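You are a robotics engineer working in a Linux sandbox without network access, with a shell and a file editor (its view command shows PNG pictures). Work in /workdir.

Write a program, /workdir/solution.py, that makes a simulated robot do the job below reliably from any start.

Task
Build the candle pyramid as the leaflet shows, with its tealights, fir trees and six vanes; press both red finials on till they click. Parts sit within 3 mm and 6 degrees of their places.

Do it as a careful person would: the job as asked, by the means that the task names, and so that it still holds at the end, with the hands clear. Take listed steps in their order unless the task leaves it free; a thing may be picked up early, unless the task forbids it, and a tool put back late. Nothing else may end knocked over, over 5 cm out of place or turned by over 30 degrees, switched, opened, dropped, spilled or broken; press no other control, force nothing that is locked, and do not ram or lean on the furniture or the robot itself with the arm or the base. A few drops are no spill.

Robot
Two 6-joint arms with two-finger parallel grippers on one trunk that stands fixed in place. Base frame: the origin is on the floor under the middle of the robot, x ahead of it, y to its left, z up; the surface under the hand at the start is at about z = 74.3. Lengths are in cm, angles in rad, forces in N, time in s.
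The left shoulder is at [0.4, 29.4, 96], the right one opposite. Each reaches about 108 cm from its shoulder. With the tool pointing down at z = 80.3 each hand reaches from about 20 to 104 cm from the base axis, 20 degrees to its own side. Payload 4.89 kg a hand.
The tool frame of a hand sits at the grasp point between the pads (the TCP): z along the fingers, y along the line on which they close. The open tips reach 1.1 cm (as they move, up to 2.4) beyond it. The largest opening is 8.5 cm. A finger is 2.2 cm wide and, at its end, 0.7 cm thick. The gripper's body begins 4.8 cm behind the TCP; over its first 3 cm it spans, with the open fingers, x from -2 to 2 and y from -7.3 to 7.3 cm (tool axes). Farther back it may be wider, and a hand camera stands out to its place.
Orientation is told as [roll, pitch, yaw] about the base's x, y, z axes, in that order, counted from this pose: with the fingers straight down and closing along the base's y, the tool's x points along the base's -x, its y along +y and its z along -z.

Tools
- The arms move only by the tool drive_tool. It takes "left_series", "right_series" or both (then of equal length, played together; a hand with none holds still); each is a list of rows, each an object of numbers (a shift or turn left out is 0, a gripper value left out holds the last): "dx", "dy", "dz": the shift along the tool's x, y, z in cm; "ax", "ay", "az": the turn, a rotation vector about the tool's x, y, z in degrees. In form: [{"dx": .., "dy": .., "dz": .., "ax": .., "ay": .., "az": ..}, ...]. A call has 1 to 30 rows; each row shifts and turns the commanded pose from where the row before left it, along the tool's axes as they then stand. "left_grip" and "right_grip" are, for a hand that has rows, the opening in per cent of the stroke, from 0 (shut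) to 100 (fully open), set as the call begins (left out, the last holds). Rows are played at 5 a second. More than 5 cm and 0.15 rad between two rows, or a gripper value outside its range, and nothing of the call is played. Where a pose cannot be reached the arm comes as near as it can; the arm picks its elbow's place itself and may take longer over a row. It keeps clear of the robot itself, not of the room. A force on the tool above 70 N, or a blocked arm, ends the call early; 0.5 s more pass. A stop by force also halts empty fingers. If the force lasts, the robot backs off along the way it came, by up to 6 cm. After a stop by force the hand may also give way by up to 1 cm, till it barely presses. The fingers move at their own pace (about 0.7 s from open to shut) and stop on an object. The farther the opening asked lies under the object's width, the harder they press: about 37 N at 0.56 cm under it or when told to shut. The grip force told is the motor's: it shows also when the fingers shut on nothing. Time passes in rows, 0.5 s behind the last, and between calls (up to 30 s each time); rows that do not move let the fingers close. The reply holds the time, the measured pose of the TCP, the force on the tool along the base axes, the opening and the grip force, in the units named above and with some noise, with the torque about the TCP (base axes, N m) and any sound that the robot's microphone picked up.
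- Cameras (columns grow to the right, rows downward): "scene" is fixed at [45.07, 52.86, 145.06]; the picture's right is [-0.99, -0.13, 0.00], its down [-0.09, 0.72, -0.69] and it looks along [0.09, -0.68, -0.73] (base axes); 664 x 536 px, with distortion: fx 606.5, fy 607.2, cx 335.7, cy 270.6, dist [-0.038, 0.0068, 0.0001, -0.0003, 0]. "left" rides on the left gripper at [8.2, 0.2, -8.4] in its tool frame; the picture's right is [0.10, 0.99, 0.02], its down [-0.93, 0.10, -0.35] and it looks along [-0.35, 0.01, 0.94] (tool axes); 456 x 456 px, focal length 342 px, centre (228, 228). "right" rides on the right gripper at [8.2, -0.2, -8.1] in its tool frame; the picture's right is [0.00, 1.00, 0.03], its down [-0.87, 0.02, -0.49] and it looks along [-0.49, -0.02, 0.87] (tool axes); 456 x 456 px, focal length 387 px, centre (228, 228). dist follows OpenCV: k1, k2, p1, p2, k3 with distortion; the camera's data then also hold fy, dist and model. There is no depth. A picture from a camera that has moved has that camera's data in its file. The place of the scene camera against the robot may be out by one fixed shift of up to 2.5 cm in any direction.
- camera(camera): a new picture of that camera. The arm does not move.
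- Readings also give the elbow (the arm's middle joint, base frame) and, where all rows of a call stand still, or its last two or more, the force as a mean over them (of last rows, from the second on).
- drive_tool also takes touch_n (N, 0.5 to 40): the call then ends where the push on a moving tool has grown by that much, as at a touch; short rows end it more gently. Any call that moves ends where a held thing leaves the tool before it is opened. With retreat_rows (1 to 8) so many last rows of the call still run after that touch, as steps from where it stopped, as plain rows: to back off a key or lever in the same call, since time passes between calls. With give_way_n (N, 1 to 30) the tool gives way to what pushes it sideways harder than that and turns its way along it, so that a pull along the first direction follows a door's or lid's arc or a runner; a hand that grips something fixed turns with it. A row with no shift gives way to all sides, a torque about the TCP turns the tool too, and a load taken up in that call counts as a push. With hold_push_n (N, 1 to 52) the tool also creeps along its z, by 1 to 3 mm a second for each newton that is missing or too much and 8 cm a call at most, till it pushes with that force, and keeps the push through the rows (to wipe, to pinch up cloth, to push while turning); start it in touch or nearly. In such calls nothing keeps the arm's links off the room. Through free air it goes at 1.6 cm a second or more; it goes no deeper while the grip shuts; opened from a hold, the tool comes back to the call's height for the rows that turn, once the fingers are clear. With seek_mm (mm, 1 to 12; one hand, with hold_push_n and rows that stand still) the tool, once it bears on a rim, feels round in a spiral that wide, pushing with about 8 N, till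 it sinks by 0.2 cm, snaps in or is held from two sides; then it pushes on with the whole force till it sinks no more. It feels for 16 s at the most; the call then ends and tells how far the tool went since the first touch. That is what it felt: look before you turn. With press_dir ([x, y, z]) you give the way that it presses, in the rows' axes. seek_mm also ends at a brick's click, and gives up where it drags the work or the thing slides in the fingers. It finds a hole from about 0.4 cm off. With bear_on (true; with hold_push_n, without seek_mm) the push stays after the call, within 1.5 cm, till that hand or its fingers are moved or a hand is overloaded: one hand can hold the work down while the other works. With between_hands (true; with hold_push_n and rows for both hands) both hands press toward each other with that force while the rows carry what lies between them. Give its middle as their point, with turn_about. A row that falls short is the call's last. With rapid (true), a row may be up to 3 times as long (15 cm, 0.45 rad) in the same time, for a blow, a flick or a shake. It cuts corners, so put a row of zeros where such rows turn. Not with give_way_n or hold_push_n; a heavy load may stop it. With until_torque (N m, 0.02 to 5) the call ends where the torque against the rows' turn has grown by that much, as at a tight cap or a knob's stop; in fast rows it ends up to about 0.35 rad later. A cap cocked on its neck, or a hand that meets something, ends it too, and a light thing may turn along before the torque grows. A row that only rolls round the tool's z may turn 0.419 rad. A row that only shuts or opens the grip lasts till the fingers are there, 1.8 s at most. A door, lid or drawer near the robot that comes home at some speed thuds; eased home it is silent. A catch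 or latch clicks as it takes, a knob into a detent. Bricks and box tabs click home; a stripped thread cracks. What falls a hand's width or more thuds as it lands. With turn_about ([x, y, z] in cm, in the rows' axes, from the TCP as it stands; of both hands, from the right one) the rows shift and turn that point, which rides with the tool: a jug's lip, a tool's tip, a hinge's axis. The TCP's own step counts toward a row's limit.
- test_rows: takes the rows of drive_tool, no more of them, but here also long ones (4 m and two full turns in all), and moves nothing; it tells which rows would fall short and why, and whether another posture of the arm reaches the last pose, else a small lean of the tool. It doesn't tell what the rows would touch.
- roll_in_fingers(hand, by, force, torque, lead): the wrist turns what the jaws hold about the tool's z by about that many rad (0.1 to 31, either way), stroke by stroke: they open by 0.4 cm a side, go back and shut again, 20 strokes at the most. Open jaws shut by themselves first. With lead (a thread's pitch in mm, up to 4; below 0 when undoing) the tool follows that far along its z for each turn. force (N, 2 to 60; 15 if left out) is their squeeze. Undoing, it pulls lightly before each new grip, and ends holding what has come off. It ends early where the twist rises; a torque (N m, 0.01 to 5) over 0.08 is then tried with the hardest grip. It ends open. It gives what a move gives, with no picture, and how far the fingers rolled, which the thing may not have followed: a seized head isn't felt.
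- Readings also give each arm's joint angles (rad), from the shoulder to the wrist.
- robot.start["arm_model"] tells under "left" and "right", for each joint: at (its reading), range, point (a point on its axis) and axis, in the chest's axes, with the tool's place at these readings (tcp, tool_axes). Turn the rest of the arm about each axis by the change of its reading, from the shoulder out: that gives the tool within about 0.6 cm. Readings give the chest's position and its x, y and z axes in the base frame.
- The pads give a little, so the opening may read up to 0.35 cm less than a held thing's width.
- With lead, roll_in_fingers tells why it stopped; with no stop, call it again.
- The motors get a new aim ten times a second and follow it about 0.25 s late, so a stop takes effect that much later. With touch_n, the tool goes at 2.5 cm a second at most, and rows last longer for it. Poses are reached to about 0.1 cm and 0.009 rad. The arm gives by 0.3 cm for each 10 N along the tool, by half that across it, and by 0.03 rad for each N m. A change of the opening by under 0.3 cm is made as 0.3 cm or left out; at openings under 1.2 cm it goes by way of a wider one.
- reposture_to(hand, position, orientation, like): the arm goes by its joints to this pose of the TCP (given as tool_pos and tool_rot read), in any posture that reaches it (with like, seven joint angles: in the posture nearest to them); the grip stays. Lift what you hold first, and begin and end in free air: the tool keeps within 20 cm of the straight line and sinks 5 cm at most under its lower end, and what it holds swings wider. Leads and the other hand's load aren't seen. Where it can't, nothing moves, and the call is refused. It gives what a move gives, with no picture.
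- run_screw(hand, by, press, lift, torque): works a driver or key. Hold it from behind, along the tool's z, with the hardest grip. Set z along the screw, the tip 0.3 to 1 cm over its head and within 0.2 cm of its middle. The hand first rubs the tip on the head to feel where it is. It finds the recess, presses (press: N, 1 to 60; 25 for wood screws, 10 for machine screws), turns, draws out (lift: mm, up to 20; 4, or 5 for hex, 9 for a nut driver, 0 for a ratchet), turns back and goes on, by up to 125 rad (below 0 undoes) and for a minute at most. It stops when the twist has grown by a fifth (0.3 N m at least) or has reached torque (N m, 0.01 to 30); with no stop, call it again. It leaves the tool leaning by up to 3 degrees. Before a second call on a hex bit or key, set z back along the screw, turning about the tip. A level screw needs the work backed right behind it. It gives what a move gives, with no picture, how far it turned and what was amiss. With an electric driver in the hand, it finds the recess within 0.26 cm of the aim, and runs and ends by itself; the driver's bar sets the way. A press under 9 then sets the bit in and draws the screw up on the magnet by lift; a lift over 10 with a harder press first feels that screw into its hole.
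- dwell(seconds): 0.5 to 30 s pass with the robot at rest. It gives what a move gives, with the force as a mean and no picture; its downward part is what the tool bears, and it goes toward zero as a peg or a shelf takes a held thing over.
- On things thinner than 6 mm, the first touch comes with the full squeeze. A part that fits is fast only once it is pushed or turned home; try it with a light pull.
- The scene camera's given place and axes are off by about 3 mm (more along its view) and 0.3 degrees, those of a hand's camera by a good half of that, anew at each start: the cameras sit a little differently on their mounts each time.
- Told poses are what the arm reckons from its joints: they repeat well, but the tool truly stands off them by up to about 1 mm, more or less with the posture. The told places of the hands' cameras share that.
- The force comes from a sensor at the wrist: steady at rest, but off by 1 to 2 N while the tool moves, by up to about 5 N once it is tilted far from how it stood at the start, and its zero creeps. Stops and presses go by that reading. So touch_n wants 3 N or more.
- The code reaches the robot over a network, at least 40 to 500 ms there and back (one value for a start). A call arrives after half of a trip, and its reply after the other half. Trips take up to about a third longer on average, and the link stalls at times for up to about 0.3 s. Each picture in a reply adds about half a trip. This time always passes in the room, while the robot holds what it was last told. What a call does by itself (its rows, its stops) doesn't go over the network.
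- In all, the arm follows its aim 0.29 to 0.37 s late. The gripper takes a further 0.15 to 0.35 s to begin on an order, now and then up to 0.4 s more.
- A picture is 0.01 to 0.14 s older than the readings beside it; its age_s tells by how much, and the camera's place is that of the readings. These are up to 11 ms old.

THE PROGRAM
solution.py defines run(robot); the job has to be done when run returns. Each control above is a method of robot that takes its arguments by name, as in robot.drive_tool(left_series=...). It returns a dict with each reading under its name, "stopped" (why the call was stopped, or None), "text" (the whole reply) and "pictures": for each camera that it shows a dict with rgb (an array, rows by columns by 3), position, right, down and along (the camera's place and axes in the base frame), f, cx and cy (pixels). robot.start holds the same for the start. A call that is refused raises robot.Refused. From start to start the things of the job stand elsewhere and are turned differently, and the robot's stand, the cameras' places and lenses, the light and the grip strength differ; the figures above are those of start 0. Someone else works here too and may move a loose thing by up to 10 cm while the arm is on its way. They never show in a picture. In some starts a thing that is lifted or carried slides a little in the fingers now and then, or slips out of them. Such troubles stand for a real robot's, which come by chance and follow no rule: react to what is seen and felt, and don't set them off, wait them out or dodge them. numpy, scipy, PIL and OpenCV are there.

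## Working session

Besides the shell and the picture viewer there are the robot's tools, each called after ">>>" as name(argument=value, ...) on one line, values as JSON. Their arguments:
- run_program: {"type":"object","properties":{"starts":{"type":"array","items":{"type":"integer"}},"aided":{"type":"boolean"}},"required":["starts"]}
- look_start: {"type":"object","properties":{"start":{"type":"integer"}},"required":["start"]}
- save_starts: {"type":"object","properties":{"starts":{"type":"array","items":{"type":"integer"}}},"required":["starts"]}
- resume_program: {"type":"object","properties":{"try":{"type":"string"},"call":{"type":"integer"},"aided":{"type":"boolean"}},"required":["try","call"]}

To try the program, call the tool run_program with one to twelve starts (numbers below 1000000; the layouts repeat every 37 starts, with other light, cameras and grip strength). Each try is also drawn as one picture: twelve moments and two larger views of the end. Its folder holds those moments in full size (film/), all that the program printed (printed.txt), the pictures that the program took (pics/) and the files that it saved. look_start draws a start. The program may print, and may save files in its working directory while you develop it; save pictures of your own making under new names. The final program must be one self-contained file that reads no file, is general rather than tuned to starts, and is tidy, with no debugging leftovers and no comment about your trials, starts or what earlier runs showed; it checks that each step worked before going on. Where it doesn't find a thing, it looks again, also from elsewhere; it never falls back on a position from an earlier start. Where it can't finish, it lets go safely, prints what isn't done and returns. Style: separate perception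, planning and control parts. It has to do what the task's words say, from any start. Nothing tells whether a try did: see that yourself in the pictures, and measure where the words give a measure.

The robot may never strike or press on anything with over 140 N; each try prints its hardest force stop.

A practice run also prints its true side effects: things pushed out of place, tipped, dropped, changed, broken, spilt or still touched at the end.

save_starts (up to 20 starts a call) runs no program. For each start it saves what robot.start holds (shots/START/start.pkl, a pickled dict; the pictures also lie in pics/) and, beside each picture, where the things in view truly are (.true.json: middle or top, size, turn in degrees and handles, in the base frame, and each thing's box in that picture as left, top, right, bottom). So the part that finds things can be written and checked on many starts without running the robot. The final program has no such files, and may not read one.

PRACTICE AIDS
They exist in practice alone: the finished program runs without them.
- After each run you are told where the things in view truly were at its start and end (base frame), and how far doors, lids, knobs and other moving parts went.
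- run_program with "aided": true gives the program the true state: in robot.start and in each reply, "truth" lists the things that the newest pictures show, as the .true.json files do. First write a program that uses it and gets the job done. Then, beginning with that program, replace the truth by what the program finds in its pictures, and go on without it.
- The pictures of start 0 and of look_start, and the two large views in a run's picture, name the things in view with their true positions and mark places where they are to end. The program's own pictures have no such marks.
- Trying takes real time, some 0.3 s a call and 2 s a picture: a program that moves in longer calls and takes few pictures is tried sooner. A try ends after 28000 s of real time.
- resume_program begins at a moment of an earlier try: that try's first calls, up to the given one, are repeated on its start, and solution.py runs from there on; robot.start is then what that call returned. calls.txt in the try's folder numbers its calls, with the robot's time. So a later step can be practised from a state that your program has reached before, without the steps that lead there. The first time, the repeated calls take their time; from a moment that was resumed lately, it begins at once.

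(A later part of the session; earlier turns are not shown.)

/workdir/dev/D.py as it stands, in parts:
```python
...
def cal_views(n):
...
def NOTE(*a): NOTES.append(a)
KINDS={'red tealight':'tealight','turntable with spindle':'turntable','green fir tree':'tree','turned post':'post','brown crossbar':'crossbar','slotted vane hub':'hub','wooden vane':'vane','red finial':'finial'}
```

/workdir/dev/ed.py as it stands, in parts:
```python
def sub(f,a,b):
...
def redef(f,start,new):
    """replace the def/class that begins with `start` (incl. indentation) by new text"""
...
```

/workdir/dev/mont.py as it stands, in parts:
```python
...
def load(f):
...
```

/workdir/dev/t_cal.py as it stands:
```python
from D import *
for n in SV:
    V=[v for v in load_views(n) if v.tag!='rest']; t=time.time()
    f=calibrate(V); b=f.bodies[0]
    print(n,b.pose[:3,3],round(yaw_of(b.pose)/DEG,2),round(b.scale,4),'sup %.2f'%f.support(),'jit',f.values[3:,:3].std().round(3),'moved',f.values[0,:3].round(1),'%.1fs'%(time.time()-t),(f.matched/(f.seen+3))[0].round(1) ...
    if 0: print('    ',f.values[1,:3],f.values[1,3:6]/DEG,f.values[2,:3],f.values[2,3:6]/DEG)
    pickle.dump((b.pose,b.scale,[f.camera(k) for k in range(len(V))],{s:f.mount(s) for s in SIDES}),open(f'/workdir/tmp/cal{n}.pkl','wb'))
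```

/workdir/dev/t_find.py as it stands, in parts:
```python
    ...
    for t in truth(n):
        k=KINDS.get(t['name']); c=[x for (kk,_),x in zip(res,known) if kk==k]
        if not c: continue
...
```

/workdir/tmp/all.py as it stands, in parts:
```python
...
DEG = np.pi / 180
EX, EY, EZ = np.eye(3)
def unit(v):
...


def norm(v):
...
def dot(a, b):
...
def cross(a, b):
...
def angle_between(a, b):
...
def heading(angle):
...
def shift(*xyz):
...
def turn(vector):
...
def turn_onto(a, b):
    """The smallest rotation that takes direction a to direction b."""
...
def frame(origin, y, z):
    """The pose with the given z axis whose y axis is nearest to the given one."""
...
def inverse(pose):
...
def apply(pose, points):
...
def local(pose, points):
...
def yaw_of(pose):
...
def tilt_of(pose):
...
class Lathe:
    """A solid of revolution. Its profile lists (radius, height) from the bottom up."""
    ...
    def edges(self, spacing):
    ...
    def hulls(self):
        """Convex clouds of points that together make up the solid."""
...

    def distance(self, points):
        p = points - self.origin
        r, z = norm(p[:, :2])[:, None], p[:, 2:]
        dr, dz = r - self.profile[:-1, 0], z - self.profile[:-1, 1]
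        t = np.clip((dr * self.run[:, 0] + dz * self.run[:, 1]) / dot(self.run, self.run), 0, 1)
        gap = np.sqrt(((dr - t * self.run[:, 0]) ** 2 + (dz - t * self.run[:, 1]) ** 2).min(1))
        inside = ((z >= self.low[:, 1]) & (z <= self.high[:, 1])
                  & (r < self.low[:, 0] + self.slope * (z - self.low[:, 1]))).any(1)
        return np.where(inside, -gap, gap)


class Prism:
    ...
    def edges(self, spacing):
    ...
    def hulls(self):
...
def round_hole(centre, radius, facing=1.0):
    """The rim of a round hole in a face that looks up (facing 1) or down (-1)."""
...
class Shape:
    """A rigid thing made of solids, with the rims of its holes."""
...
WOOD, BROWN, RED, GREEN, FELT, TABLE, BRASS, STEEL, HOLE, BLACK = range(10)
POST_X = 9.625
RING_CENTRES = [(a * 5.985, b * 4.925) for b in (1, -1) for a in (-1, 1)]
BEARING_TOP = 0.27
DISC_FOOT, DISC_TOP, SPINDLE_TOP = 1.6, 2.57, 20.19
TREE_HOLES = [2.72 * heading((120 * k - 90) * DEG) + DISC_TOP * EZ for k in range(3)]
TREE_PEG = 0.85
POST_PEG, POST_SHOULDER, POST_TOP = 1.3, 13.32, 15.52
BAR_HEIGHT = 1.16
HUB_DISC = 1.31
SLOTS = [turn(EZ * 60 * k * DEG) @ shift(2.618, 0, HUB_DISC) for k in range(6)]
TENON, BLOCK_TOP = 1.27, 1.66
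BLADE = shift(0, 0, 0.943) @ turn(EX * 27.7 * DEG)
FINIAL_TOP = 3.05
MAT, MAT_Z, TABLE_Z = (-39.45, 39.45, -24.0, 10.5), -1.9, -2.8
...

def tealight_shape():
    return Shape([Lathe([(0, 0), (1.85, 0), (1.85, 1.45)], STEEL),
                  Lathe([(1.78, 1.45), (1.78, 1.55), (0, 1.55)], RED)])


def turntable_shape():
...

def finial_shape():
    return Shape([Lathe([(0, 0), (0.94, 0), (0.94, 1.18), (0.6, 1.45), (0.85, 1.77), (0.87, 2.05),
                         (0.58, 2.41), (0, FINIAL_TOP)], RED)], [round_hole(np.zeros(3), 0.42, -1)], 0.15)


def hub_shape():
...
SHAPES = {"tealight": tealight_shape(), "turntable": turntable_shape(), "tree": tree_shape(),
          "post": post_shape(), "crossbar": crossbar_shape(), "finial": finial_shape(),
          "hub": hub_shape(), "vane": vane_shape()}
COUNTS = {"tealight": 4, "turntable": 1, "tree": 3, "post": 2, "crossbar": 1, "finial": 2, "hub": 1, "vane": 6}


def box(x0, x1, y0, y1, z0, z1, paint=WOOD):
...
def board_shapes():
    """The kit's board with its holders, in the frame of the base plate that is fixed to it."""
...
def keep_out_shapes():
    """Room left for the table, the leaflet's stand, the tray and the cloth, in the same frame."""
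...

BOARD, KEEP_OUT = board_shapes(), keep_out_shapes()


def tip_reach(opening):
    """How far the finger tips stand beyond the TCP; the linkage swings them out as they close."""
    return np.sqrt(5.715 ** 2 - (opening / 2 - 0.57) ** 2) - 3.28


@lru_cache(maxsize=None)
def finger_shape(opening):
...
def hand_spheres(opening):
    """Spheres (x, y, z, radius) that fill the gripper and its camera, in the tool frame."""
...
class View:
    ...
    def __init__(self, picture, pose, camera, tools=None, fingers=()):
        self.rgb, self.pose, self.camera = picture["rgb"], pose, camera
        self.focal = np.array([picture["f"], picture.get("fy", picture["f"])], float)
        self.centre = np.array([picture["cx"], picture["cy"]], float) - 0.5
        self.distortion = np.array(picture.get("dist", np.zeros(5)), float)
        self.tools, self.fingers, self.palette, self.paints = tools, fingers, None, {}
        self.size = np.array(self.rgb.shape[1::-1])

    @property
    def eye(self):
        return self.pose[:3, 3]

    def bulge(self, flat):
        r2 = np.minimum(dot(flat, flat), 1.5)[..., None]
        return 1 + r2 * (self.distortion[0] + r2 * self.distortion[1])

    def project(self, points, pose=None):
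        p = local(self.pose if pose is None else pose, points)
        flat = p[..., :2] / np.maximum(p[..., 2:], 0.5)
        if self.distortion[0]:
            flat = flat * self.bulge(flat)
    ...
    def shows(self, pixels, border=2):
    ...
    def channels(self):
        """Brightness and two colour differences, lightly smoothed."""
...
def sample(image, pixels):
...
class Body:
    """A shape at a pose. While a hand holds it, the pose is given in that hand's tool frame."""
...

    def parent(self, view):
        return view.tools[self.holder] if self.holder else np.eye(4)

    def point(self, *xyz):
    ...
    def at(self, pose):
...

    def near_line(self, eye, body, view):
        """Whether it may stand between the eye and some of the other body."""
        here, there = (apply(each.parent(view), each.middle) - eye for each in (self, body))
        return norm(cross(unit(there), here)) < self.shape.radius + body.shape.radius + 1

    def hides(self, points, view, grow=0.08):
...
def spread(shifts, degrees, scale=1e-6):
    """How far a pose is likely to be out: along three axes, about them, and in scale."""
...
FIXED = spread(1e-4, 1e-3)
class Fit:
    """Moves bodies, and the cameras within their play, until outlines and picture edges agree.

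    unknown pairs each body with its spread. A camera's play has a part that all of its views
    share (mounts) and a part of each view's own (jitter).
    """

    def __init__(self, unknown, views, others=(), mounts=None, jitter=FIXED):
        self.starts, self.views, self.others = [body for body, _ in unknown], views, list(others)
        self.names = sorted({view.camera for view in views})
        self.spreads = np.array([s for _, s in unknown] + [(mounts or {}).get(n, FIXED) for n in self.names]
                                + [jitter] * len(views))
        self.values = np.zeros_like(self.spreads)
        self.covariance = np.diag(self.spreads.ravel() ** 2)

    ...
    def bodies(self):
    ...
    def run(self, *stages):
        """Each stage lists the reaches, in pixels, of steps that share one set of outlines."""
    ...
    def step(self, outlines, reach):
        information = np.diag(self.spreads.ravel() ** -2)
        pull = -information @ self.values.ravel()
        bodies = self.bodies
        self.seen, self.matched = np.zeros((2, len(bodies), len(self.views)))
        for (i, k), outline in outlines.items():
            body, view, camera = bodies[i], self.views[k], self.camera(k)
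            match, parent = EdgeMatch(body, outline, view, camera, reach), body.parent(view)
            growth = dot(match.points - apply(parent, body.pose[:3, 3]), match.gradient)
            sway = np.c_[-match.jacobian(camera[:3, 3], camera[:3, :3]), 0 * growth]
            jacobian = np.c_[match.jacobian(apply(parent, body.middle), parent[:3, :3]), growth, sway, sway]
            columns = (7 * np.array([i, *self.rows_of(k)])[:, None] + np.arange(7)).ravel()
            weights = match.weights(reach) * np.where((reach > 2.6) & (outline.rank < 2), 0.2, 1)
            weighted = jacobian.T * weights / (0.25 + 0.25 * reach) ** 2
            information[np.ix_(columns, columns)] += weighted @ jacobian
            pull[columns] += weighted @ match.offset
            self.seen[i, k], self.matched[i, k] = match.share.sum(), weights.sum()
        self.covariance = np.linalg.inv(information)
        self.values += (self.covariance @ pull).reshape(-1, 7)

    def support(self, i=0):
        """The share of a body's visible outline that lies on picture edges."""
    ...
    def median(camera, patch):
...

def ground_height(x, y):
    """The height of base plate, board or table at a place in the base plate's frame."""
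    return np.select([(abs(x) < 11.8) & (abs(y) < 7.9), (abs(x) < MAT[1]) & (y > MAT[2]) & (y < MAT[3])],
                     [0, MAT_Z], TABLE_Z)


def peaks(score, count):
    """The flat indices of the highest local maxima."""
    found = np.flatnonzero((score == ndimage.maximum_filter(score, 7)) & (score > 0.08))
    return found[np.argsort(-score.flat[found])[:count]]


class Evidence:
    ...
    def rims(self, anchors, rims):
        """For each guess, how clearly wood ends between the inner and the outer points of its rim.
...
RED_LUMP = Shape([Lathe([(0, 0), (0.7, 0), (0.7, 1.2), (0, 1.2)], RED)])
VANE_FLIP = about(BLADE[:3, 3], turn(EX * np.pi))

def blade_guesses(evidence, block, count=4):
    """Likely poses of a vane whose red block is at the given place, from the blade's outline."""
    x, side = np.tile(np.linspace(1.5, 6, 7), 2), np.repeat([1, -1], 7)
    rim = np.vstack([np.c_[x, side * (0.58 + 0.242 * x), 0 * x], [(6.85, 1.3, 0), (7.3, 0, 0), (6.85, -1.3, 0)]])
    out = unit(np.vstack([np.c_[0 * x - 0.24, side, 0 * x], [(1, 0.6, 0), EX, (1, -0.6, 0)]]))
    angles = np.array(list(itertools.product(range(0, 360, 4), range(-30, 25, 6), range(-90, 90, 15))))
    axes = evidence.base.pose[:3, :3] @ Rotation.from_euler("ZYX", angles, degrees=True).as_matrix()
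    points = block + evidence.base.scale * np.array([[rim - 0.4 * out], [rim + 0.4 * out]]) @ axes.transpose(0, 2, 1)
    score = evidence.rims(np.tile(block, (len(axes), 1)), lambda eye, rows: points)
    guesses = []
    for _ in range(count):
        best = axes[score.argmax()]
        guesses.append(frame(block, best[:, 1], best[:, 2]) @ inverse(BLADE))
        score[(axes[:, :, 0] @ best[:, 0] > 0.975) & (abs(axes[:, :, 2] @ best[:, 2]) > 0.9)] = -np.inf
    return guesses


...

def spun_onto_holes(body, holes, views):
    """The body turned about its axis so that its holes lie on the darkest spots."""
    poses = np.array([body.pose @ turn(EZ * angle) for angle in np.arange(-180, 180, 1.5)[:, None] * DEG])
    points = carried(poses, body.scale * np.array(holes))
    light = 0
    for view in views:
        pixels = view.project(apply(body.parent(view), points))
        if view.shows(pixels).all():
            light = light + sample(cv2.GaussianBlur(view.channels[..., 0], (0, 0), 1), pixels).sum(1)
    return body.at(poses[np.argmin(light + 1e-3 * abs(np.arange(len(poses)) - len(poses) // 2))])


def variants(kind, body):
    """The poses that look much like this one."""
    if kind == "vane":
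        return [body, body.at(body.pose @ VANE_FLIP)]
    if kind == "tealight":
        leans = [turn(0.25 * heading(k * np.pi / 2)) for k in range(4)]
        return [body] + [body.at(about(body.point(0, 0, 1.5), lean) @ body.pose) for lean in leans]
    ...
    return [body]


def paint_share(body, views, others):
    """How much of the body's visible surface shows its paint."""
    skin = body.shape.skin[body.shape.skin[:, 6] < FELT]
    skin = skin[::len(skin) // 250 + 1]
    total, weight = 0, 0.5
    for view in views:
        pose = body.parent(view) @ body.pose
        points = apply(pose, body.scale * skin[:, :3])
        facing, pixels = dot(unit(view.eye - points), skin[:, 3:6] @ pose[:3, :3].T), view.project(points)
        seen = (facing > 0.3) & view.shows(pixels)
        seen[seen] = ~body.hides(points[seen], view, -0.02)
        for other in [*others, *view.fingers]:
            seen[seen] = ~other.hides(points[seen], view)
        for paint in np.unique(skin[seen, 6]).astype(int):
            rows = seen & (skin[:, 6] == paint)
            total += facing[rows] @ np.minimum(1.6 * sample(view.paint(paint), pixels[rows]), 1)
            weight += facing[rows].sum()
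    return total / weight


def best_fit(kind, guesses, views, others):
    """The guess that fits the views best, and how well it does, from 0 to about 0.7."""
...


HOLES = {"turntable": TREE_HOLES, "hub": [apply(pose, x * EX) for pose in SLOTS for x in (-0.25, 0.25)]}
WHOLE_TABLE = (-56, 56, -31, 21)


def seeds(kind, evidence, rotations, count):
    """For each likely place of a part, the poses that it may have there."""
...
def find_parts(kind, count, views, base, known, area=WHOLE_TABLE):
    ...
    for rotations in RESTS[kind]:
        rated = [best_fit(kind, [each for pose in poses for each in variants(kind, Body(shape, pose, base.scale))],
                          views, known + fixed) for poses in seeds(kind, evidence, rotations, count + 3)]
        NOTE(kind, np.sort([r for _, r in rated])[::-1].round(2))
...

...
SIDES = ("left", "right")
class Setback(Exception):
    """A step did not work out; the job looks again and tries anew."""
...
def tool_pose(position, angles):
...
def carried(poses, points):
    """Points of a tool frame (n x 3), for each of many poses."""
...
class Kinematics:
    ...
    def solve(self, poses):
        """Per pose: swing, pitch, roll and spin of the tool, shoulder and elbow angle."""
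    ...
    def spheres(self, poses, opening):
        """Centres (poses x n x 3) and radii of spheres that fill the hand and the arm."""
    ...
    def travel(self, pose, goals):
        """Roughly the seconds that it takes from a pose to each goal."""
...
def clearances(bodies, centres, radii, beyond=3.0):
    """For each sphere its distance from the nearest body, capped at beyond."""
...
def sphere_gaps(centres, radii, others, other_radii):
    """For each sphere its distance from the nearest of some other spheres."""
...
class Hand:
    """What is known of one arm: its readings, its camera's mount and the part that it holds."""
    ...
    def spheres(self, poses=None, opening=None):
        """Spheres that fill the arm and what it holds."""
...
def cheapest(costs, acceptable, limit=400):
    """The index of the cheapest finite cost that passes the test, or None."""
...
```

```bash
cd /workdir && python - <<'E'
import pickle,cv2,numpy as np,glob
d=pickle.load(open('runs/008_start1/survey.pkl','rb')); f=sorted(glob.glob('runs/008_start1/pics/*')); print(f[:8],len(f))
p=[x for x in f if x.endswith('left.png')]
for x in p[:2]: print(x,abs(cv2.imread(x)[...,::-1].astype(int)-d['log'][0][2]['rgb']).max())
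E
df -h /workdir | tail -1; du -sh runs/008_start1; cd dev; python - <<'E'
from ed import *
redef('20','def tealight_shape','''
def tealight_shape():
    return Shape([Lathe([(0, 0), (1.83, 0), (1.83, 1.4)], STEEL),
                  Lathe([(1.79, 1.4), (1.79, 1.47), (0, 1.47)], RED)])
''')
redef('20','def finial_shape','''
def finial_shape():
    return Shape([Lathe([(0, 0), (0.92, 0), (0.92, 1.09), (0.55, 1.38), (0.81, 1.73), (0.81, 2.03),
                         (0.56, 2.38), (0, FINIAL_TOP)], RED)], [round_hole(np.zeros(3), 0.42, -1)], 0.15)
''')
sub('20','FINIAL_TOP = 3.05','FINIAL_TOP = 2.96')
sub('20','''COUNTS = {"tealight": 4, "turntable": 1, "tree": 3, "post": 2, "crossbar": 1, "finial": 2, "hub": 1, "vane": 6}
''','''KINDS = {shape: kind for kind, shape in SHAPES.items()}
COUNTS = {"tealight": 4, "turntable": 1, "tree": 3, "post": 2, "crossbar": 1, "finial": 2, "hub": 1, "vane": 6}

# In the leaflet's order: what carries each kind, its places there, and how far it slides in.
JOINTS = {"tealight": ("base", [shift(x, y, 0) for x, y in RING_CENTRES], 0.51),
          "turntable": ("base", [shift(0, 0, BEARING_TOP - DISC_FOOT)], DISC_FOOT),
          "tree": ("turntable", [shift(hole - TREE_PEG * EZ) for hole in TREE_HOLES], TREE_PEG),
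          "post": ("base", [shift(side * POST_X, 0, -POST_PEG) for side in (1, -1)], POST_PEG),
          "crossbar": ("base", [shift(0, 0, POST_SHOULDER - POST_PEG)], POST_TOP - POST_SHOULDER),
          "finial": ("post", [shift(0, 0, POST_SHOULDER + BAR_HEIGHT)], POST_TOP - POST_SHOULDER - BAR_HEIGHT),
          "hub": ("turntable", [shift(0, 0, SPINDLE_TOP - HUB_BORE)], HUB_BORE),
          "vane": ("hub", SLOTS, TENON)}
''')
sub('20','HUB_DISC = 1.31','HUB_DISC, HUB_BORE = 1.31, 3.0')
sub('20','BOARD, KEEP_OUT = board_shapes(), keep_out_shapes()\n','''BOARD, KEEP_OUT = board_shapes(), keep_out_shapes()
TRUNK = Shape([box(-30, 16, -70, 70, 0, 81)], spacing=10.0)


def ground_height(x, y, inset=0.0):
    """The height of base plate, board or table at a place in the base plate's frame."""
    return np.select([np.max([abs(x) - 11.8, abs(y) - 7.9, 0.7 * (abs(x) + abs(y) - 17.8)], 0) < -inset,
                      np.max([abs(x) - MAT[1], MAT[2] - y, y - MAT[3]], 0) < -inset], [0, MAT_Z], TABLE_Z)
''')
redef('40','def ground_height','')
sub('40','\n\n\n\n\ndef peaks','\n\n\ndef peaks')
sub('30','''    def parent(self, view):''','''    @property
    def kind(self):
        return KINDS.get(self.shape, "base")

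    def parent(self, view):''')
sub('30','''    def distance(self, points):''','''    def headroom(self, points):
        """For the base plate: how far points are above the ground."""
        x, y, z = np.moveaxis(local(self.pose, points) / self.scale, -1, 0)
        return self.scale * (z - ground_height(x, y, 0.3))

    def distance(self, points):''')
sub('30','mounts=None, jitter=FIXED):','mounts=None, jitter=FIXED, ground=None):')
sub('30','''        self.names = sorted({view.camera for view in views})''','''        self.names, self.ground = sorted({view.camera for view in views}), ground''')
sub('30','''(mounts) and a part of each view's own (jitter).''','''(mounts) and a part of each view's own (jitter). With ground (the base plate), the
    first body is kept from sinking into what it lies on.''')
sub('30','''        self.covariance = np.linalg.inv(information)
''','''        if self.ground:
            points = bodies[0].point(bodies[0].shape.edges[:, :3])
            depth = -self.ground.headroom(points)
            points, depth = points[depth > 0.03], depth[depth > 0.03] - 0.03
            jacobian = np.c_[0 * points + EZ, cross(points - bodies[0].middle, EZ)]
            weighted = jacobian.T / (0.02 * reach) ** 2 / (len(depth) + 3)
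            information[:6, :6] += weighted @ jacobian
            pull[:6] += weighted @ depth
        self.covariance = np.linalg.inv(information)
''')
sub('40','''    score = evidence.rims(np.tile(block''','''    above = evidence.base.headroom(points[0]).min(1) > -0.4
    axes, points = axes[above], points[:, above]
    score = evidence.rims(np.tile(block''')
redef('40','def paint_share','''
def paint_share(body, views, others):
    """How much of the body's visible surface shows its paint, and how much of it is visible."""
    skin = body.shape.skin[body.shape.skin[:, 6] < FELT]
    skin = skin[::len(skin) // 250 + 1]
    total, weight = 0, 0.5
    for view in views:
        pose = body.parent(view) @ body.pose
        points = apply(pose, body.scale * skin[:, :3])
        facing, pixels = dot(unit(view.eye - points), skin[:, 3:6] @ pose[:3, :3].T), view.project(points)
        seen = (facing > 0.3) & view.shows(pixels)
        seen[seen] = ~body.hides(points[seen], view, -0.02)
        for other in [*others, *view.fingers]:
            seen[seen] = ~other.hides(points[seen], view)
        for paint in np.unique(skin[seen, 6]).astype(int):
            rows = seen & (skin[:, 6] == paint)
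            total += facing[rows] @ np.minimum(1.6 * sample(view.paint(paint), pixels[rows]), 1)
            weight += facing[rows].sum()
    return total / weight, 4 * weight / len(skin)
''')
redef('40','def best_fit','''
def resting_play(body):
    """How far a rough guess of a resting part may be out. What stands upright stands plumb."""
    if body.kind != "vane" and tilt_of(body.pose) < 0.06:
        return spread((0.6, 0.6, 0.3), (0.7, 0.7, 10))
    return spread(0.6, 15)


def best_fit(guesses, views, others, play=resting_play, ground=None):
    """The guess that fits the views best, and how well it does, from 0 to about 0.7."""
    first = guesses[0]
    middle = lambda view: apply(first.parent(view), first.middle)
    views = sorted((view for view in views if view.shows(view.project(middle(view)), -40)),
                   key=lambda view: norm(view.eye - middle(view)))[:5]
    if not views:
        return first, 0.0
    others = [other for other in others if any(other.near_line(first, view) for view in views)]

    def fitted(guess, *stages):
        fit = Fit([(guess, play(guess))], views, others, ground=ground).run(*stages)
        return fit, fit.support() * paint_share(fit.bodies[0], views, others)[0]

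    trials = [fitted(guess, (4, 3), (2, 1.5, 1.2)) for guess in guesses]
    fit = trials[np.argmax([rating * (1 if k else 1.1) for k, (_, rating) in enumerate(trials)])][0]
    if first.kind in HOLES:
        fit = fitted(spun_onto_holes(fit.bodies[0], views, others), (2, 1.5))[0]
    body = fit.run((1.5, 1), (1, 1)).bodies[0]
    return body, fit.support() * paint_share(body, views, others)[0]
''')
redef('40','def spun_onto_holes','''
def spun_onto_holes(body, views, others):
    """The body turned about its axis, as little as need be, so that its holes lie on dark spots."""
    holes, period = HOLES[body.kind]
    angles = np.linspace(-0.5, 0.5, 61) * period * DEG
    poses = np.array([body.pose @ turn(EZ * angle) for angle in angles])
    darkness = -0.01 * abs(angles)
    for view in views:
        points = apply(body.parent(view), carried(poses, body.scale * np.array(holes))).reshape(-1, 3)
        pixels = view.project(points)
        seen = view.shows(pixels)
        for other in [body, *others, *view.fingers]:
            seen[seen] = ~other.hides(points[seen], view, -0.02 if other is body else 0.3)
        if seen.any():
            light = sample(cv2.GaussianBlur(view.channels[..., 0], (0, 0), 1), pixels)
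            darkness += (seen * np.maximum(0.85 - light / np.median(light[seen]), 0)).reshape(len(poses), -1).sum(1)
    return body.at(poses[darkness.argmax()])
''')
sub('40','''HOLES = {"turntable": TREE_HOLES, "hub": [apply(pose, x * EX) for pose in SLOTS for x in (-0.25, 0.25)]}
WHOLE_TABLE = (-56, 56, -31, 21)


''','')
sub('40','VANE_FLIP = ','''HOLES = {"turntable": (TREE_HOLES, 120), "hub": ([apply(pose, x * EX) for pose in SLOTS for x in (-0.25, 0.25)], 60)}
WHOLE_TABLE = (-56, 56, -31, 21)
VANE_FLIP = ''')
sub('40','''        rated = [best_fit(kind, [each for pose in poses for each in variants(kind, Body(shape, pose, base.scale))],
                          views, known + fixed) for''','''        rated = [best_fit([each for pose in poses for each in variants(Body(shape, pose, base.scale))],
                          views, known + fixed, ground=base) for''')
sub('40','def variants(kind, body):\n    """The poses that look much like this one."""\n','def variants(body):\n    """The poses that look much like this one."""\n    kind = body.kind\n')
sub('30','def near_line(self, eye, body, view):','def near_line(self, body, view):')
sub('30','each.middle) - eye for each','each.middle) - view.eye for each')
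sub('/workdir/dev/D.py','KINDS={','TRUEKINDS={')
sub('/workdir/dev/t_find.py','KINDS.get','TRUEKINDS.get')
E
export OMP_NUM_THREADS=1; python t_find.py 0 1 2 3 4 5 8 > ../tmp/a.txt & python t_find.py 12 14 17 24 25 30 > ../tmp/b.txt; wait; cat ../tmp/a.txt ../tmp/b.txt | sed 's/cros.*post/post/'
```

```text
['runs/008_start1/pics/000_left.json', 'runs/008_start1/pics/000_left.png', 'runs/008_start1/pics/000_right.json', 'runs/008_start1/pics/000_right.png', 'runs/008_start1/pics/000_scene.json', 'runs/008_start1/pics/000_scene.png', 'runs/008_start1/pics/006_left.json', 'runs/008_start1/pics/006_left.png'] 36
runs/008_start1/pics/000_left.png 244
runs/008_start1/pics/006_left.png 0
/dev/vda        252G  2.1G   80G   3% /
23M	runs/008_start1
0 20 post 0.26/0.09 teal 0.22/0.10 tree 0.32/0.03 fini 0.54/0.19 vane 0.32/0.05
      tealight [ 0.13  0.02 -0.2 ] -9 26
      vane [0.11 0.09 0.06] 8 101
1 20 post 0.44/0.12 teal 0.46/0.10 tree 0.43/0.06 fini 0.56/0.29 vane 0.46/0.07
2 20 post 0.29/0.16 teal 0.40/0.10 tree 0.32/0.02 fini 0.60/0.30 vane 0.55/0.07
3 20 post 0.31/0.12 teal 0.36/0.07 tree 0.37/0.03 fini 0.53/0.29 vane 0.44/0.12
4 20 post 0.47/0.13 teal 0.44/0.10 tree 0.45/0.02 fini 0.61/0.23 vane 0.47/0.05
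      tealight [0.05 0.06 0.06] 4 0
      tealight [0.07 0.07 0.21] 10 0
5 20 post 0.30/0.13 teal 0.36/0.08 tree 0.31/0.03 fini 0.52/0.17 vane 0.41/0.12
8 20 post 0.40/0.16 teal 0.26/0.09 tree 0.42/0.04 fini 0.51/0.30 vane 0.38/0.10
      tealight [ 0.04 -0.01 -0.2 ] -10 26
12 20 post 0.35/0.07 teal 0.47/0.11 tree 0.41/0.04 fini 0.24/0.21 vane 0.31/0.11
14 20 post 0.45/0.10 teal 0.33/0.09 tree 0.40/0.02 fini 0.61/0.24 vane 0.45/0.07
17 20 post 0.35/0.11 teal 0.48/0.08 tree 0.38/0.06 fini 0.35/0.18 vane 0.24/0.05
      vane [ 0.01  0.3  -0.26] -22 72
24 20 post 0.40/0.14 teal 0.42/0.08 tree 0.41/0.04 fini 0.61/0.28 vane 0.52/0.12
25 20 post 0.35/0.08 teal 0.40/0.08 tree 0.42/0.06 fini 0.61/0.17 vane 0.51/0.08
30 20 post 0.52/0.09 teal 0.33/0.12 tree 0.45/0.04 fini 0.66/0.25 vane 0.46/0.12
      tealight [-0.08 -0.04 -0.24] -5 25
```

```bash
cd /workdir
cat > src/45_scene.py <<'E'


@dataclass(eq=False)
class Seat:
    """The place of one part on the body that carries it."""
    kind: str
    carrier: Body
    offset: np.ndarray
    part: Body = None

    @property
    def pose(self):
        pose = self.carrier.pose @ self.offset
        pose[:3, 3] = self.carrier.point(self.offset[:3, 3])
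        return pose

    @property
    def depth(self):
        return JOINTS[self.kind][2] * self.carrier.scale

    def turned(self, angle):
        """Where the seat would be with its carrier turned."""
        return Seat(self.kind, self.carrier, turn(EZ * angle) @ self.offset)


class Scene:
    """Where everything is believed to be."""

    def __init__(self, base):
        self.base, self.loose, self.seats, self.unseen = base, [], [], []
        self.add_seats(base)

    def add_seats(self, carrier):
        self.seats += [Seat(kind, carrier, offset) for kind, (on, offsets, _) in JOINTS.items()
                       if on == carrier.kind for offset in offsets]

    def fill(self, seat, part):
        seat.part = part
        self.add_seats(part)

    def empty(self, seat):
        for above in [each for each in self.seats if each.carrier is seat.part]:
            self.empty(above)
            self.seats.remove(above)
        seat.part = None

    def free_seats(self, kind):
        return [seat for seat in self.seats if seat.kind == kind and not seat.part]

    def built(self, kind=None):
        return [seat.part for seat in self.seats if seat.part and kind in (None, seat.kind)]

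    def riders(self, carrier):
        """The body and all that is built on it."""
        above = [seat.part for seat in self.seats if seat.carrier is carrier and seat.part]
        return [carrier] + [rider for part in above for rider in self.riders(part)]

    def move(self, body, pose):
        change = pose @ inverse(body.pose)
        for rider in self.riders(body):
            rider.pose = change @ rider.pose

    def on_board(self, shapes):
        return [Body(shape, self.base.pose, self.base.scale) for shape in shapes]

    def things(self, *without):
        """All that can hide something."""
        return [body for body in [self.base, *self.on_board(BOARD[1:]), *self.loose, *self.built()]
                if body not in without]

    def furniture(self):
        return self.on_board([BOARD[0], *KEEP_OUT]) + [Body(TRUNK, np.eye(4))]

    def obstacles(self, *without):
        return self.things(*without) + self.furniture() + self.on_board(self.unseen)

    def area_round(self, point, reach):
        x, y, _ = local(self.base.pose, point)
        return x - reach, x + reach, max(y - reach, WHOLE_TABLE[2]), min(y + reach, WHOLE_TABLE[3])
E
cat > src/60_grasps.py <<'E'


APPROACH = 4.5


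@dataclass(eq=False)
class Grasp:
    """A tool pose in a part's frame, the width between the pads, and a cost in seconds."""
    tool: np.ndarray
    width: float
    cost: float
    gap: float = 1.0

    @property
    def opening(self):
        return self.width + self.gap


def pinches(tips, closing, approach, width, cost, gap=1.0):
    """The two grasps, half a turn apart, that put the middle of the finger tips at a point."""
    origin = np.asarray(tips) - tip_reach(width) * unit(approach)
    return [Grasp(frame(origin, side * closing, approach), width, cost, gap) for side in (1, -1)]


def leaning_pinches(scale, half_width, height, costs, x=0.0, deeper=0.0, beyond=np.inf):
    """Grasps across a part's y axis, by their lean from its z axis (costs maps degrees to cost).

    The pads' lowest corner is at the given height, and they reach no more than so far beyond
    the axis, which leaves room for the ground under a lying part.
    """
    grasps = []
    for degrees, cost in costs.items():
        sine, cosine, side = np.sin(abs(degrees) * DEG), np.cos(degrees * DEG), -1 if degrees < 0 else 1
        corner = np.interp(abs(degrees), (0, 15, 30, 60, 90), (-1.1, -0.6, -0.3, 0.3, 0.8)) + deeper * sine
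        corner = min(corner, scale * beyond - 2.2 * cosine)
        tips = [scale * x + side * (corner + 1.1 * cosine), 0, scale * height + 1.1 * sine]
        grasps += pinches(tips, EY, [side * sine, 0, -cosine], 2 * scale * half_width, cost)
    return grasps


def blade_pinches(scale, x, y, degrees, depth, cost, twist=0, gap=1.0):
    """Grasps on a blade's faces, from the given direction in its plane, past a point by depth."""
    blade = BLADE @ shift(x, y, 0) @ turn(EX * twist * DEG)
    approach = -blade[:3, :3] @ heading(degrees * DEG)
    return pinches(scale * blade[:3, 3] + depth * approach, blade[:3, 2], approach, 0.24 * scale, cost, gap)


def vane_pickups(vane):
    """Grasps that lift a vane as it lies and leave the end of its blade to the other hand."""
    scale, grasps = vane.scale, []
    for edge, lean, twist in itertools.product((1, -1), (0, 20, -20), (0, 12, -12, 24, -24)):
        grasps += blade_pinches(scale, 2.5, edge * 0.6, edge * (90 + lean), 0.55, 1 + abs(twist) / 8 + abs(lean) / 20,
                                twist, 0.9 + abs(twist) / 50)
    for end, lean, twist, depth in itertools.product((1, -1), (0, 20, -20), (0, 15, -15), (0.6, 0.2)):
        block = shift(scale * np.array([0.15, 0, 0.9])) @ turn(EX * twist * DEG) @ turn(EY * lean * DEG)
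        grasps += pinches(apply(block, [-1.1, 0, -end * depth]), block[:3, 1], -end * block[:3, 2], 1.1 * scale,
                          2.4 - 4 * depth + abs(twist) / 8 + abs(lean) / 20, 1.1 + abs(twist) / 50)
    down = -unit(vane.pose[2, :3] * [0, 1, 1])
    if abs(down[1]) > 0.9:
        across = cross(EX, down)
        corners = scale * np.vstack(vane.shape.hulls[:2])
        ends = (corners @ across).min(), (corners @ across).max()
        tips = np.mean(ends) * across + ((corners @ down).max() - 0.15) * down
        grasps += pinches(tips, across, -vane.pose[2, :3], ends[1] - ends[0], 4.5)
    return grasps


@lru_cache(maxsize=None)
def grasps_of(kind, scale):
    """The grasps with which a part can be put into the pyramid."""
    lean = lambda *sizes, **options: leaning_pinches(scale, *sizes, **options)
    if kind == "tealight":
        return lean(1.85, 0.62, {0: 0, 15: 2, 30: 5})
    if kind == "turntable":
        return (lean(0.666, 5.5, {40: 0.5, 55: 0, 70: 1, 90: 3}, deeper=0.8)
                + lean(0.285, 17.2, {0: 3, 20: 3, 40: 4}, deeper=0.8))
    if kind == "tree":
        return lean(1.147, 1.15, {25: 0.5, 35: 0, 45: 0.3, 55: 1}) + lean(1.147, 1.0, {45: 5, 55: 4}, beyond=1.0)
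    if kind == "post":
        return (lean(0.958, 11.7, {0: 0, 15: 0.3, 30: 0.6, 45: 1}) + lean(0.862, 7.5, {45: 1.5, 60: 1.5}, deeper=0.5)
                + lean(0.862, 7.5, {60: 3, 75: 3, 90: 4}, beyond=0.8))
    if kind == "crossbar":
        return [grasp for x, cost in ((3.5, 0), (5, 0.5), (6.5, 2), (2.5, 1.5))
                for grasp in lean(1.237, 0.1, {k: cost + abs(k) / 15 for k in (0, 20, -20, 40, -40)}, x=x)]
    if kind == "finial":
        return lean(0.92, 0.12, {0: 0, 30: 4, 50: 3, 60: 1, 70: 0, 80: 0.3, 90: 1, 100: 3}, beyond=0.75)
    if kind == "hub":
        return lean(0.844, 1.6, {0: 0, 15: 0.5, 30: 1, 45: 2})
    return [grasp for degrees in (-20, 0, 20, 40, 60)
            for grasp in blade_pinches(scale, 6.1, 0, degrees, 1.1, abs(degrees - 10) / 20) if grasp.tool[2, 0] > 0]


def symmetries(kind):
    """The turns about its z axis that leave a part as it is."""
    return np.array([turn(EZ * angle * DEG) for angle in range(0, 360, {"vane": 360, "crossbar": 180}.get(kind, 15))])


def working_costs(hand, tools, opening, lift, scene, without=()):
    """The cost of working at each tool pose, backing off from it and lifting; inf if it can't be."""
    kinematics = hand.kinematics
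    stages = np.array([tools, tools @ shift(0, 0, -1.5), tools @ shift(0, 0, -APPROACH), shift(0, 0, lift) @ tools])
    slack = kinematics.slack(stages).reshape(len(stages), -1).min(0)
    costs, reached = np.full(len(tools), np.inf), slack > 0.06
    if reached.any():
        centres, radii = kinematics.spheres(stages[:, reached], opening)
        room, floor = (clearances(bodies, centres, radii, 1.0).reshape(len(stages), reached.sum(), -1).min((0, 2))
                       for bodies in (scene.things(*without), scene.furniture()))
        _, pitch, roll, spin, _, _ = kinematics.solve(tools[reached]).T
        posture = 0.3 * spin ** 2 + roll ** 2 + 2 * np.maximum(pitch, 0) + 15 * np.maximum(0.35 - slack[reached], 0)
        costs[reached] = np.where((room > 0.03) & (floor > 0.03), posture + 8 * (1 - room) ** 3, np.inf)
    return costs


def lift_of(kind):
    """How far above its seat a part is brought in."""
    return {"crossbar": 8.3}.get(kind, JOINTS[kind][2] + 1.2)


def placings(hand, kind, tool, width, seats, scene, without=()):
    """For each seat, the cost and the tool pose of the best way to put a part there with a grasp."""
    tools = np.array([seat.pose @ symmetries(kind) @ tool for seat in seats])
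    costs = working_costs(hand, tools.reshape(-1, 4, 4), width + 0.8, lift_of(kind), scene, without)
    costs = costs.reshape(len(seats), -1)
    return costs.min(1), tools[np.arange(len(seats)), costs.argmin(1)]


def best_placing_cost(hand, kind, grasp, scene):
    """The same for the best free seat, if a turning carrier may be turned to suit."""
    seats, without = scene.free_seats(kind), ()
    if kind in ("tree", "vane"):
        seats, without = [seats[0].turned(angle * DEG) for angle in range(0, 360, 30)], scene.built(kind)
    return placings(hand, kind, grasp.tool, grasp.width, seats, scene, without)[0].min()


@dataclass
class Pickup:
    cost: float
    part: Body
    hand: Hand
    grasp: Grasp
    tool: np.ndarray


def plan_pickup(parts, hands, scene, shunned):
    """The best way to take up one of the parts, keeping off tool poses that failed before."""
    kind, scale, options = parts[0].kind, parts[0].scale, []
    afterwards = lru_cache(maxsize=None)(lambda hand, grasp: best_placing_cost(hand, kind, grasp, scene))
    for part, hand in itertools.product(parts, hands):
        for grasp in vane_pickups(part) if kind == "vane" else grasps_of(kind, scale):
            tools = part.pose @ symmetries(kind) @ grasp.tool
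            tools = tools[tools[:, 2, 2] < (-0.5 if kind == "vane" else 0.1)]
            if len(tools):
                costs = grasp.cost + working_costs(hand, tools, grasp.opening, 4, scene, [part])
                costs += shunning(tools, shunned) + 0.04 * abs(tools[:, 1, 3] - hand.rest[1, 3])
                if np.isfinite(costs.min()):
                    cost = costs.min() + (0 if kind == "vane" else afterwards(hand, grasp))
                    options.append(Pickup(cost, part, hand, grasp, tools[costs.argmin()]))
    best = min(options, key=lambda option: option.cost, default=None)
    if best is None or not np.isfinite(best.cost):
        raise Setback(f"no way to take up a {kind}")
    return best


def shunning(tools, shunned):
    """An extra cost for tool poses like those that failed before."""
    return sum(4 * np.exp(-norm((tools - pose)[:, :3, 3]) / 6 - ((tools - pose)[:, :3, :3] ** 2).sum((1, 2)))
               for pose in shunned)


def plan_handover(giver, taker, scene, shunned):
    """Where the giver shows its vane, and the grasp with which the taker gets it there."""
    vane, options = giver.load, []
    places = [(x, y, scene.base.pose[2, 3] + z) for x in (32, 42, 52, 62) for y in (-28, -14, 0, 14) for z in (18, 36)]
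    angles = DEG * np.array(list(itertools.product(range(-80, 21, 20), range(-60, 61, 20), range(-150, 151, 30))))
    swings = taker.kinematics.solve([tool_pose(place, np.zeros(3)) for place in places])[:, 0]
    takes = taker.kinematics.poses(np.array([[*place, swing, *turns] for place, swing in zip(places, swings)
                                             for turns in angles]))
    takes = takes[np.minimum(*map(taker.kinematics.slack, (takes, takes @ shift(0, 0, -APPROACH)))) > 0.3]
    for grasp in grasps_of("vane", vane.scale):
        gives = takes @ inverse(vane.pose @ grasp.tool)
        costs = (grasp.cost + best_placing_cost(taker, "vane", grasp, scene) + shunning(gives, shunned)
                 + giver.kinematics.travel(giver.pose, gives) + taker.kinematics.travel(taker.pose, takes))
        costs[np.minimum(*map(giver.kinematics.slack, (gives, gives @ shift(0, 0, -APPROACH)))) < 0.15] = np.inf
        own, others = hand_spheres(1.5), hand_spheres(round(giver.opening + 1, 1))
        apart = sphere_gaps(apply(vane.pose @ grasp.tool, own[:, :3]), own[:, 3], others[:, :3], others[:, 3])
        if (apart > np.where(own[:, 3] > 1, 2.0, 0.5)).all():
            options += zip(costs, gives, takes, itertools.repeat(grasp))
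    obstacles = scene.obstacles()

    def acceptable(k):
        _, give, take, _ = options[k]
        arms = [hand.spheres([pose, pose @ shift(0, 0, -APPROACH)], 2.0) for hand, pose in ((giver, give), (taker, take))]
        return ((sphere_gaps(*arms[0], *arms[1])[:, arms[0][1] > 3] > 3).all()
                and all(clearances(obstacles, *arm, 5.0).min() > 4 for arm in arms))

    best = cheapest(np.array([option[0] for option in options]), acceptable, 1500)
    if best is None:
        raise Setback("no place to hand the vane over")
    return options[best][1], options[best][3]


def plan_turning(hand, rotor, angle, scene):
    """A grasp on a rotor's axis and the tool poses that turn it by the angle, or by a part of it."""
    radius, height = {"hub": (0.844, 3.05), "turntable": (0.285, 17.5)}[rotor.kind]
    for stroke in (angle, angle / 2, angle / 3):
        arc = np.array([turn(EZ * part) for part in np.linspace(0, stroke, int(abs(stroke) / 0.1) + 2)])
        options = []
        for grasp in leaning_pinches(rotor.scale, radius, height, {0: 0, 20: 2, 35: 4}):
            tools = rotor.pose @ symmetries(rotor.kind)[:, None] @ arc @ grasp.tool
            costs = sum(working_costs(hand, tools[:, k], grasp.opening, 0, scene, scene.riders(rotor))
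                        for k in (0, len(arc) // 2, -1))
            costs[hand.kinematics.slack(tools).reshape(len(tools), -1).min(1) < 0.05] = np.inf
            options.append((grasp.cost + costs.min(), grasp, tools[costs.argmin()]))
        cost, grasp, tools = min(options, key=lambda option: option[0])
        if np.isfinite(cost):
            return grasp, tools
    raise Setback(f"no way to turn the {rotor.kind}")


def aligned(kind, pose, seat_pose):
    """The pose in which a part sits on its seat, with the least turn from how it is now."""
    if kind in ("vane", "crossbar"):
        return max(seat_pose @ symmetries(kind), key=lambda option: dot(option[:3, 0], pose[:3, 0]))
    goal = turn_onto(pose[:3, 2], seat_pose[:3, 2]) @ pose
    goal[:3, 3] = seat_pose[:3, 3]
    return goal
E
cat > dev/t_plan.py <<'E'
from D import *
for n in map(int,sys.argv[1:]):
    V,b=cal_views(n); st=pickle.load(open(f'/workdir/shots/{n}/start.pkl','rb')); H=[Hand(s,st) for s in SIDES]
    for h in H: h.pose=h.rest
    sc=Scene(b); sc.loose=[Body(SHAPES[k],p,b.scale) for k,p in pickle.load(open(f'/workdir/tmp/found{n}.pkl','rb'))]; out=[]; t=time.time()
    for kind in JOINTS:
        for i in range(COUNTS[kind]):
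            parts=[p for p in sc.loose if p.kind==kind]; seat=sc.free_seats(kind)[0]; part=parts[0]
            try:
                p=plan_pickup(parts,H,sc,[]); part=p.part; s=f'{kind[:2]}:{p.hand.side[0]}{p.cost:.0f}/{angle_between(p.tool[:3,2],-EZ)/DEG:.0f}'; h,g=p.hand,p.grasp
                if kind=='vane':
                    s+=f'w{g.width:.1f}'; h.load=Body(part.shape,inverse(p.tool)@part.pose,b.scale,h.side); h.pose=p.tool; h.opening=g.width; tk=H[h is H[0]]
                    try: give,g=plan_handover(h,tk,sc,[])
                    finally: h.load=None
                    h=tk
                    if i==0: s+=str(np.minimum(placings(h,kind,g.tool,g.width,[seat.turned(a*DEG-yaw_of(seat.pose)) for a in range(0,360,30)],sc)[0],99).round().astype(int))
                c,T=placings(h,kind,g.tool,g.width,sc.free_seats(kind),sc); seat=sc.free_seats(kind)[c.argmin()]
                if kind in('tree','vane'): s+=f'>{c.min():.0f}'
            except Setback as e: s=f'!!{e}'
            out.append(s); sc.loose.remove(part); sc.fill(seat,part.at(seat.pose))
    print(n,b.pose[:2,3].round(),round(time.time()-t),' '.join(out))
E
cd dev; export OMP_NUM_THREADS=1; python t_plan.py 0 1 4 8 > ../tmp/a.txt & python t_plan.py 12 17 24 25 > ../tmp/b.txt; wait; cat ../tmp/a.txt ../tmp/b.txt
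```

```text
0 [ 58. -18.] 33 te:r1/0 te:r1/0 te:r2/0 te:l2/17 tu:l1/55 tr:l2/36>1 tr:l2/35>2 tr:r3/36>3 po:l1/0 po:l1/0 cr:r2/2 fi:l5/25 fi:l6/21 hu:r0/0 va:r1/33w1.1[99 99 99  3  4  2 99 99 99 99 99 99]>2 va:r2/28w1.1>2 va:r2/14w0.2>inf va:r3/47w0.2>inf va:r5/14w1.1>inf va:l8/44w0.2>inf
1 [68. -5.] 30 te:r1/1 te:r1/1 te:l2/1 te:r2/1 tu:l1/55 tr:l1/35>1 tr:l2/35>2 tr:l3/36>inf po:l0/0 po:l1/0 cr:r2/1 fi:l5/23 fi:l5/32 hu:r0/0 va:r1/11w1.1[99  6 99  2  1  2 99 99 99 99 99 99]>2 va:r2/3w1.1>2 va:r2/30w0.2>inf va:r2/46w1.1>inf va:r4/29w0.2>5 va:r6/0w3.0>inf
4 [72.  0.] 28 te:l1/0 te:r1/1 te:l1/10 te:l2/4 tu:l1/55 tr:l2/35>1 tr:l2/35>2 tr:l2/35>inf po:l0/0 po:l0/0 cr:l2/1 fi:l5/27 fi:l5/27 hu:r1/0 va:r2/35w1.1[99 99 99 99  3  3  5 99 99 99 99 99]>2 va:r2/3w1.1>6 va:r2/3w1.1>inf va:r2/3w1.1>inf va:r2/3w1.1>inf va:r11/38w1.1>inf
8 [58.  1.] 35 te:l1/0 te:r2/16 te:r2/1 te:l2/24 tu:l1/40 tr:l2/36>1 tr:l2/36>2 tr:l4/35>5 po:l0/0 po:l0/0 cr:l3/2 fi:r7/23 fi:r7/22 hu:r1/0 va:r2/3w1.1[99  5  2  1  2 99  5 99 99 99 99 99]>1 va:r2/3w1.1>4 va:r2/4w1.1>8 va:r2/4w1.1>inf va:r4/49w0.2>inf !!no way to take up a vane
12 [50. -1.] 37 te:r1/1 te:l1/0 te:r2/1 te:l2/1 tu:r3/55 tr:l3/36>1 tr:l2/36>2 tr:l3/36>5 po:l0/2 po:l0/0 cr:r2/1 fi:l5/23 fi:r7/24 hu:r0/0 va:r1/12w1.1[ 3  4  2  4  2 99  4  5 99 99 99 99]>4 va:r2/4w1.1>4 va:l4/20w1.1>1 va:r4/54w0.2>5 va:r4/47w0.2>inf va:r5/36w0.2>inf
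17 [84. -3.] 21 te:l1/0 te:r2/0 te:r3/15 te:r4/15 tu:l1/55 tr:l1/35>1 tr:l3/35>2 tr:l3/34>inf po:l0/1 po:l1/30 cr:l4/20 fi:l6/30 !!no way to take up a finial hu:r1/15 va:r2/3w1.1[99 99 99 99  1  1  3 99 99 99 99 99]>1 va:r2/4w1.1>6 va:r3/35w1.1>inf va:r4/34w0.2>inf va:r4/48w0.2>inf va:r5/47w0.2>inf
24 [57. 15.] 26 te:l1/1 te:l1/1 te:l2/1 te:r3/0 tu:l1/55 tr:l3/35>1 tr:r4/35>2 !!no way to take up a tree po:l0/0 po:l1/0 cr:l2/1 fi:l7/61 fi:r8/21 hu:r1/0 va:r2/4w1.1[99 99  5 99 99 99  5 99  5 99 99 99]>8 va:l2/4w1.1>1 va:r3/48w0.2>inf va:r3/4w1.1>inf va:r4/48w0.2>inf va:l5/48w0.2>7
25 [61.  1.] 34 te:l1/0 te:l1/1 te:l1/0 te:r1/0 tu:l2/55 tr:l2/35>1 tr:l2/35>2 tr:l2/35>4 po:l0/0 po:l0/0 cr:l2/2 fi:r7/22 fi:r7/20 hu:r1/0 va:r1/4w1.1[99  5 99  2  2  2 99  5 99 99 99 99]>2 va:r2/4w1.1>5 va:r3/19w1.1>6 va:r4/47w0.2>inf va:r5/0w3.1>inf va:r5/0w3.1>inf
```

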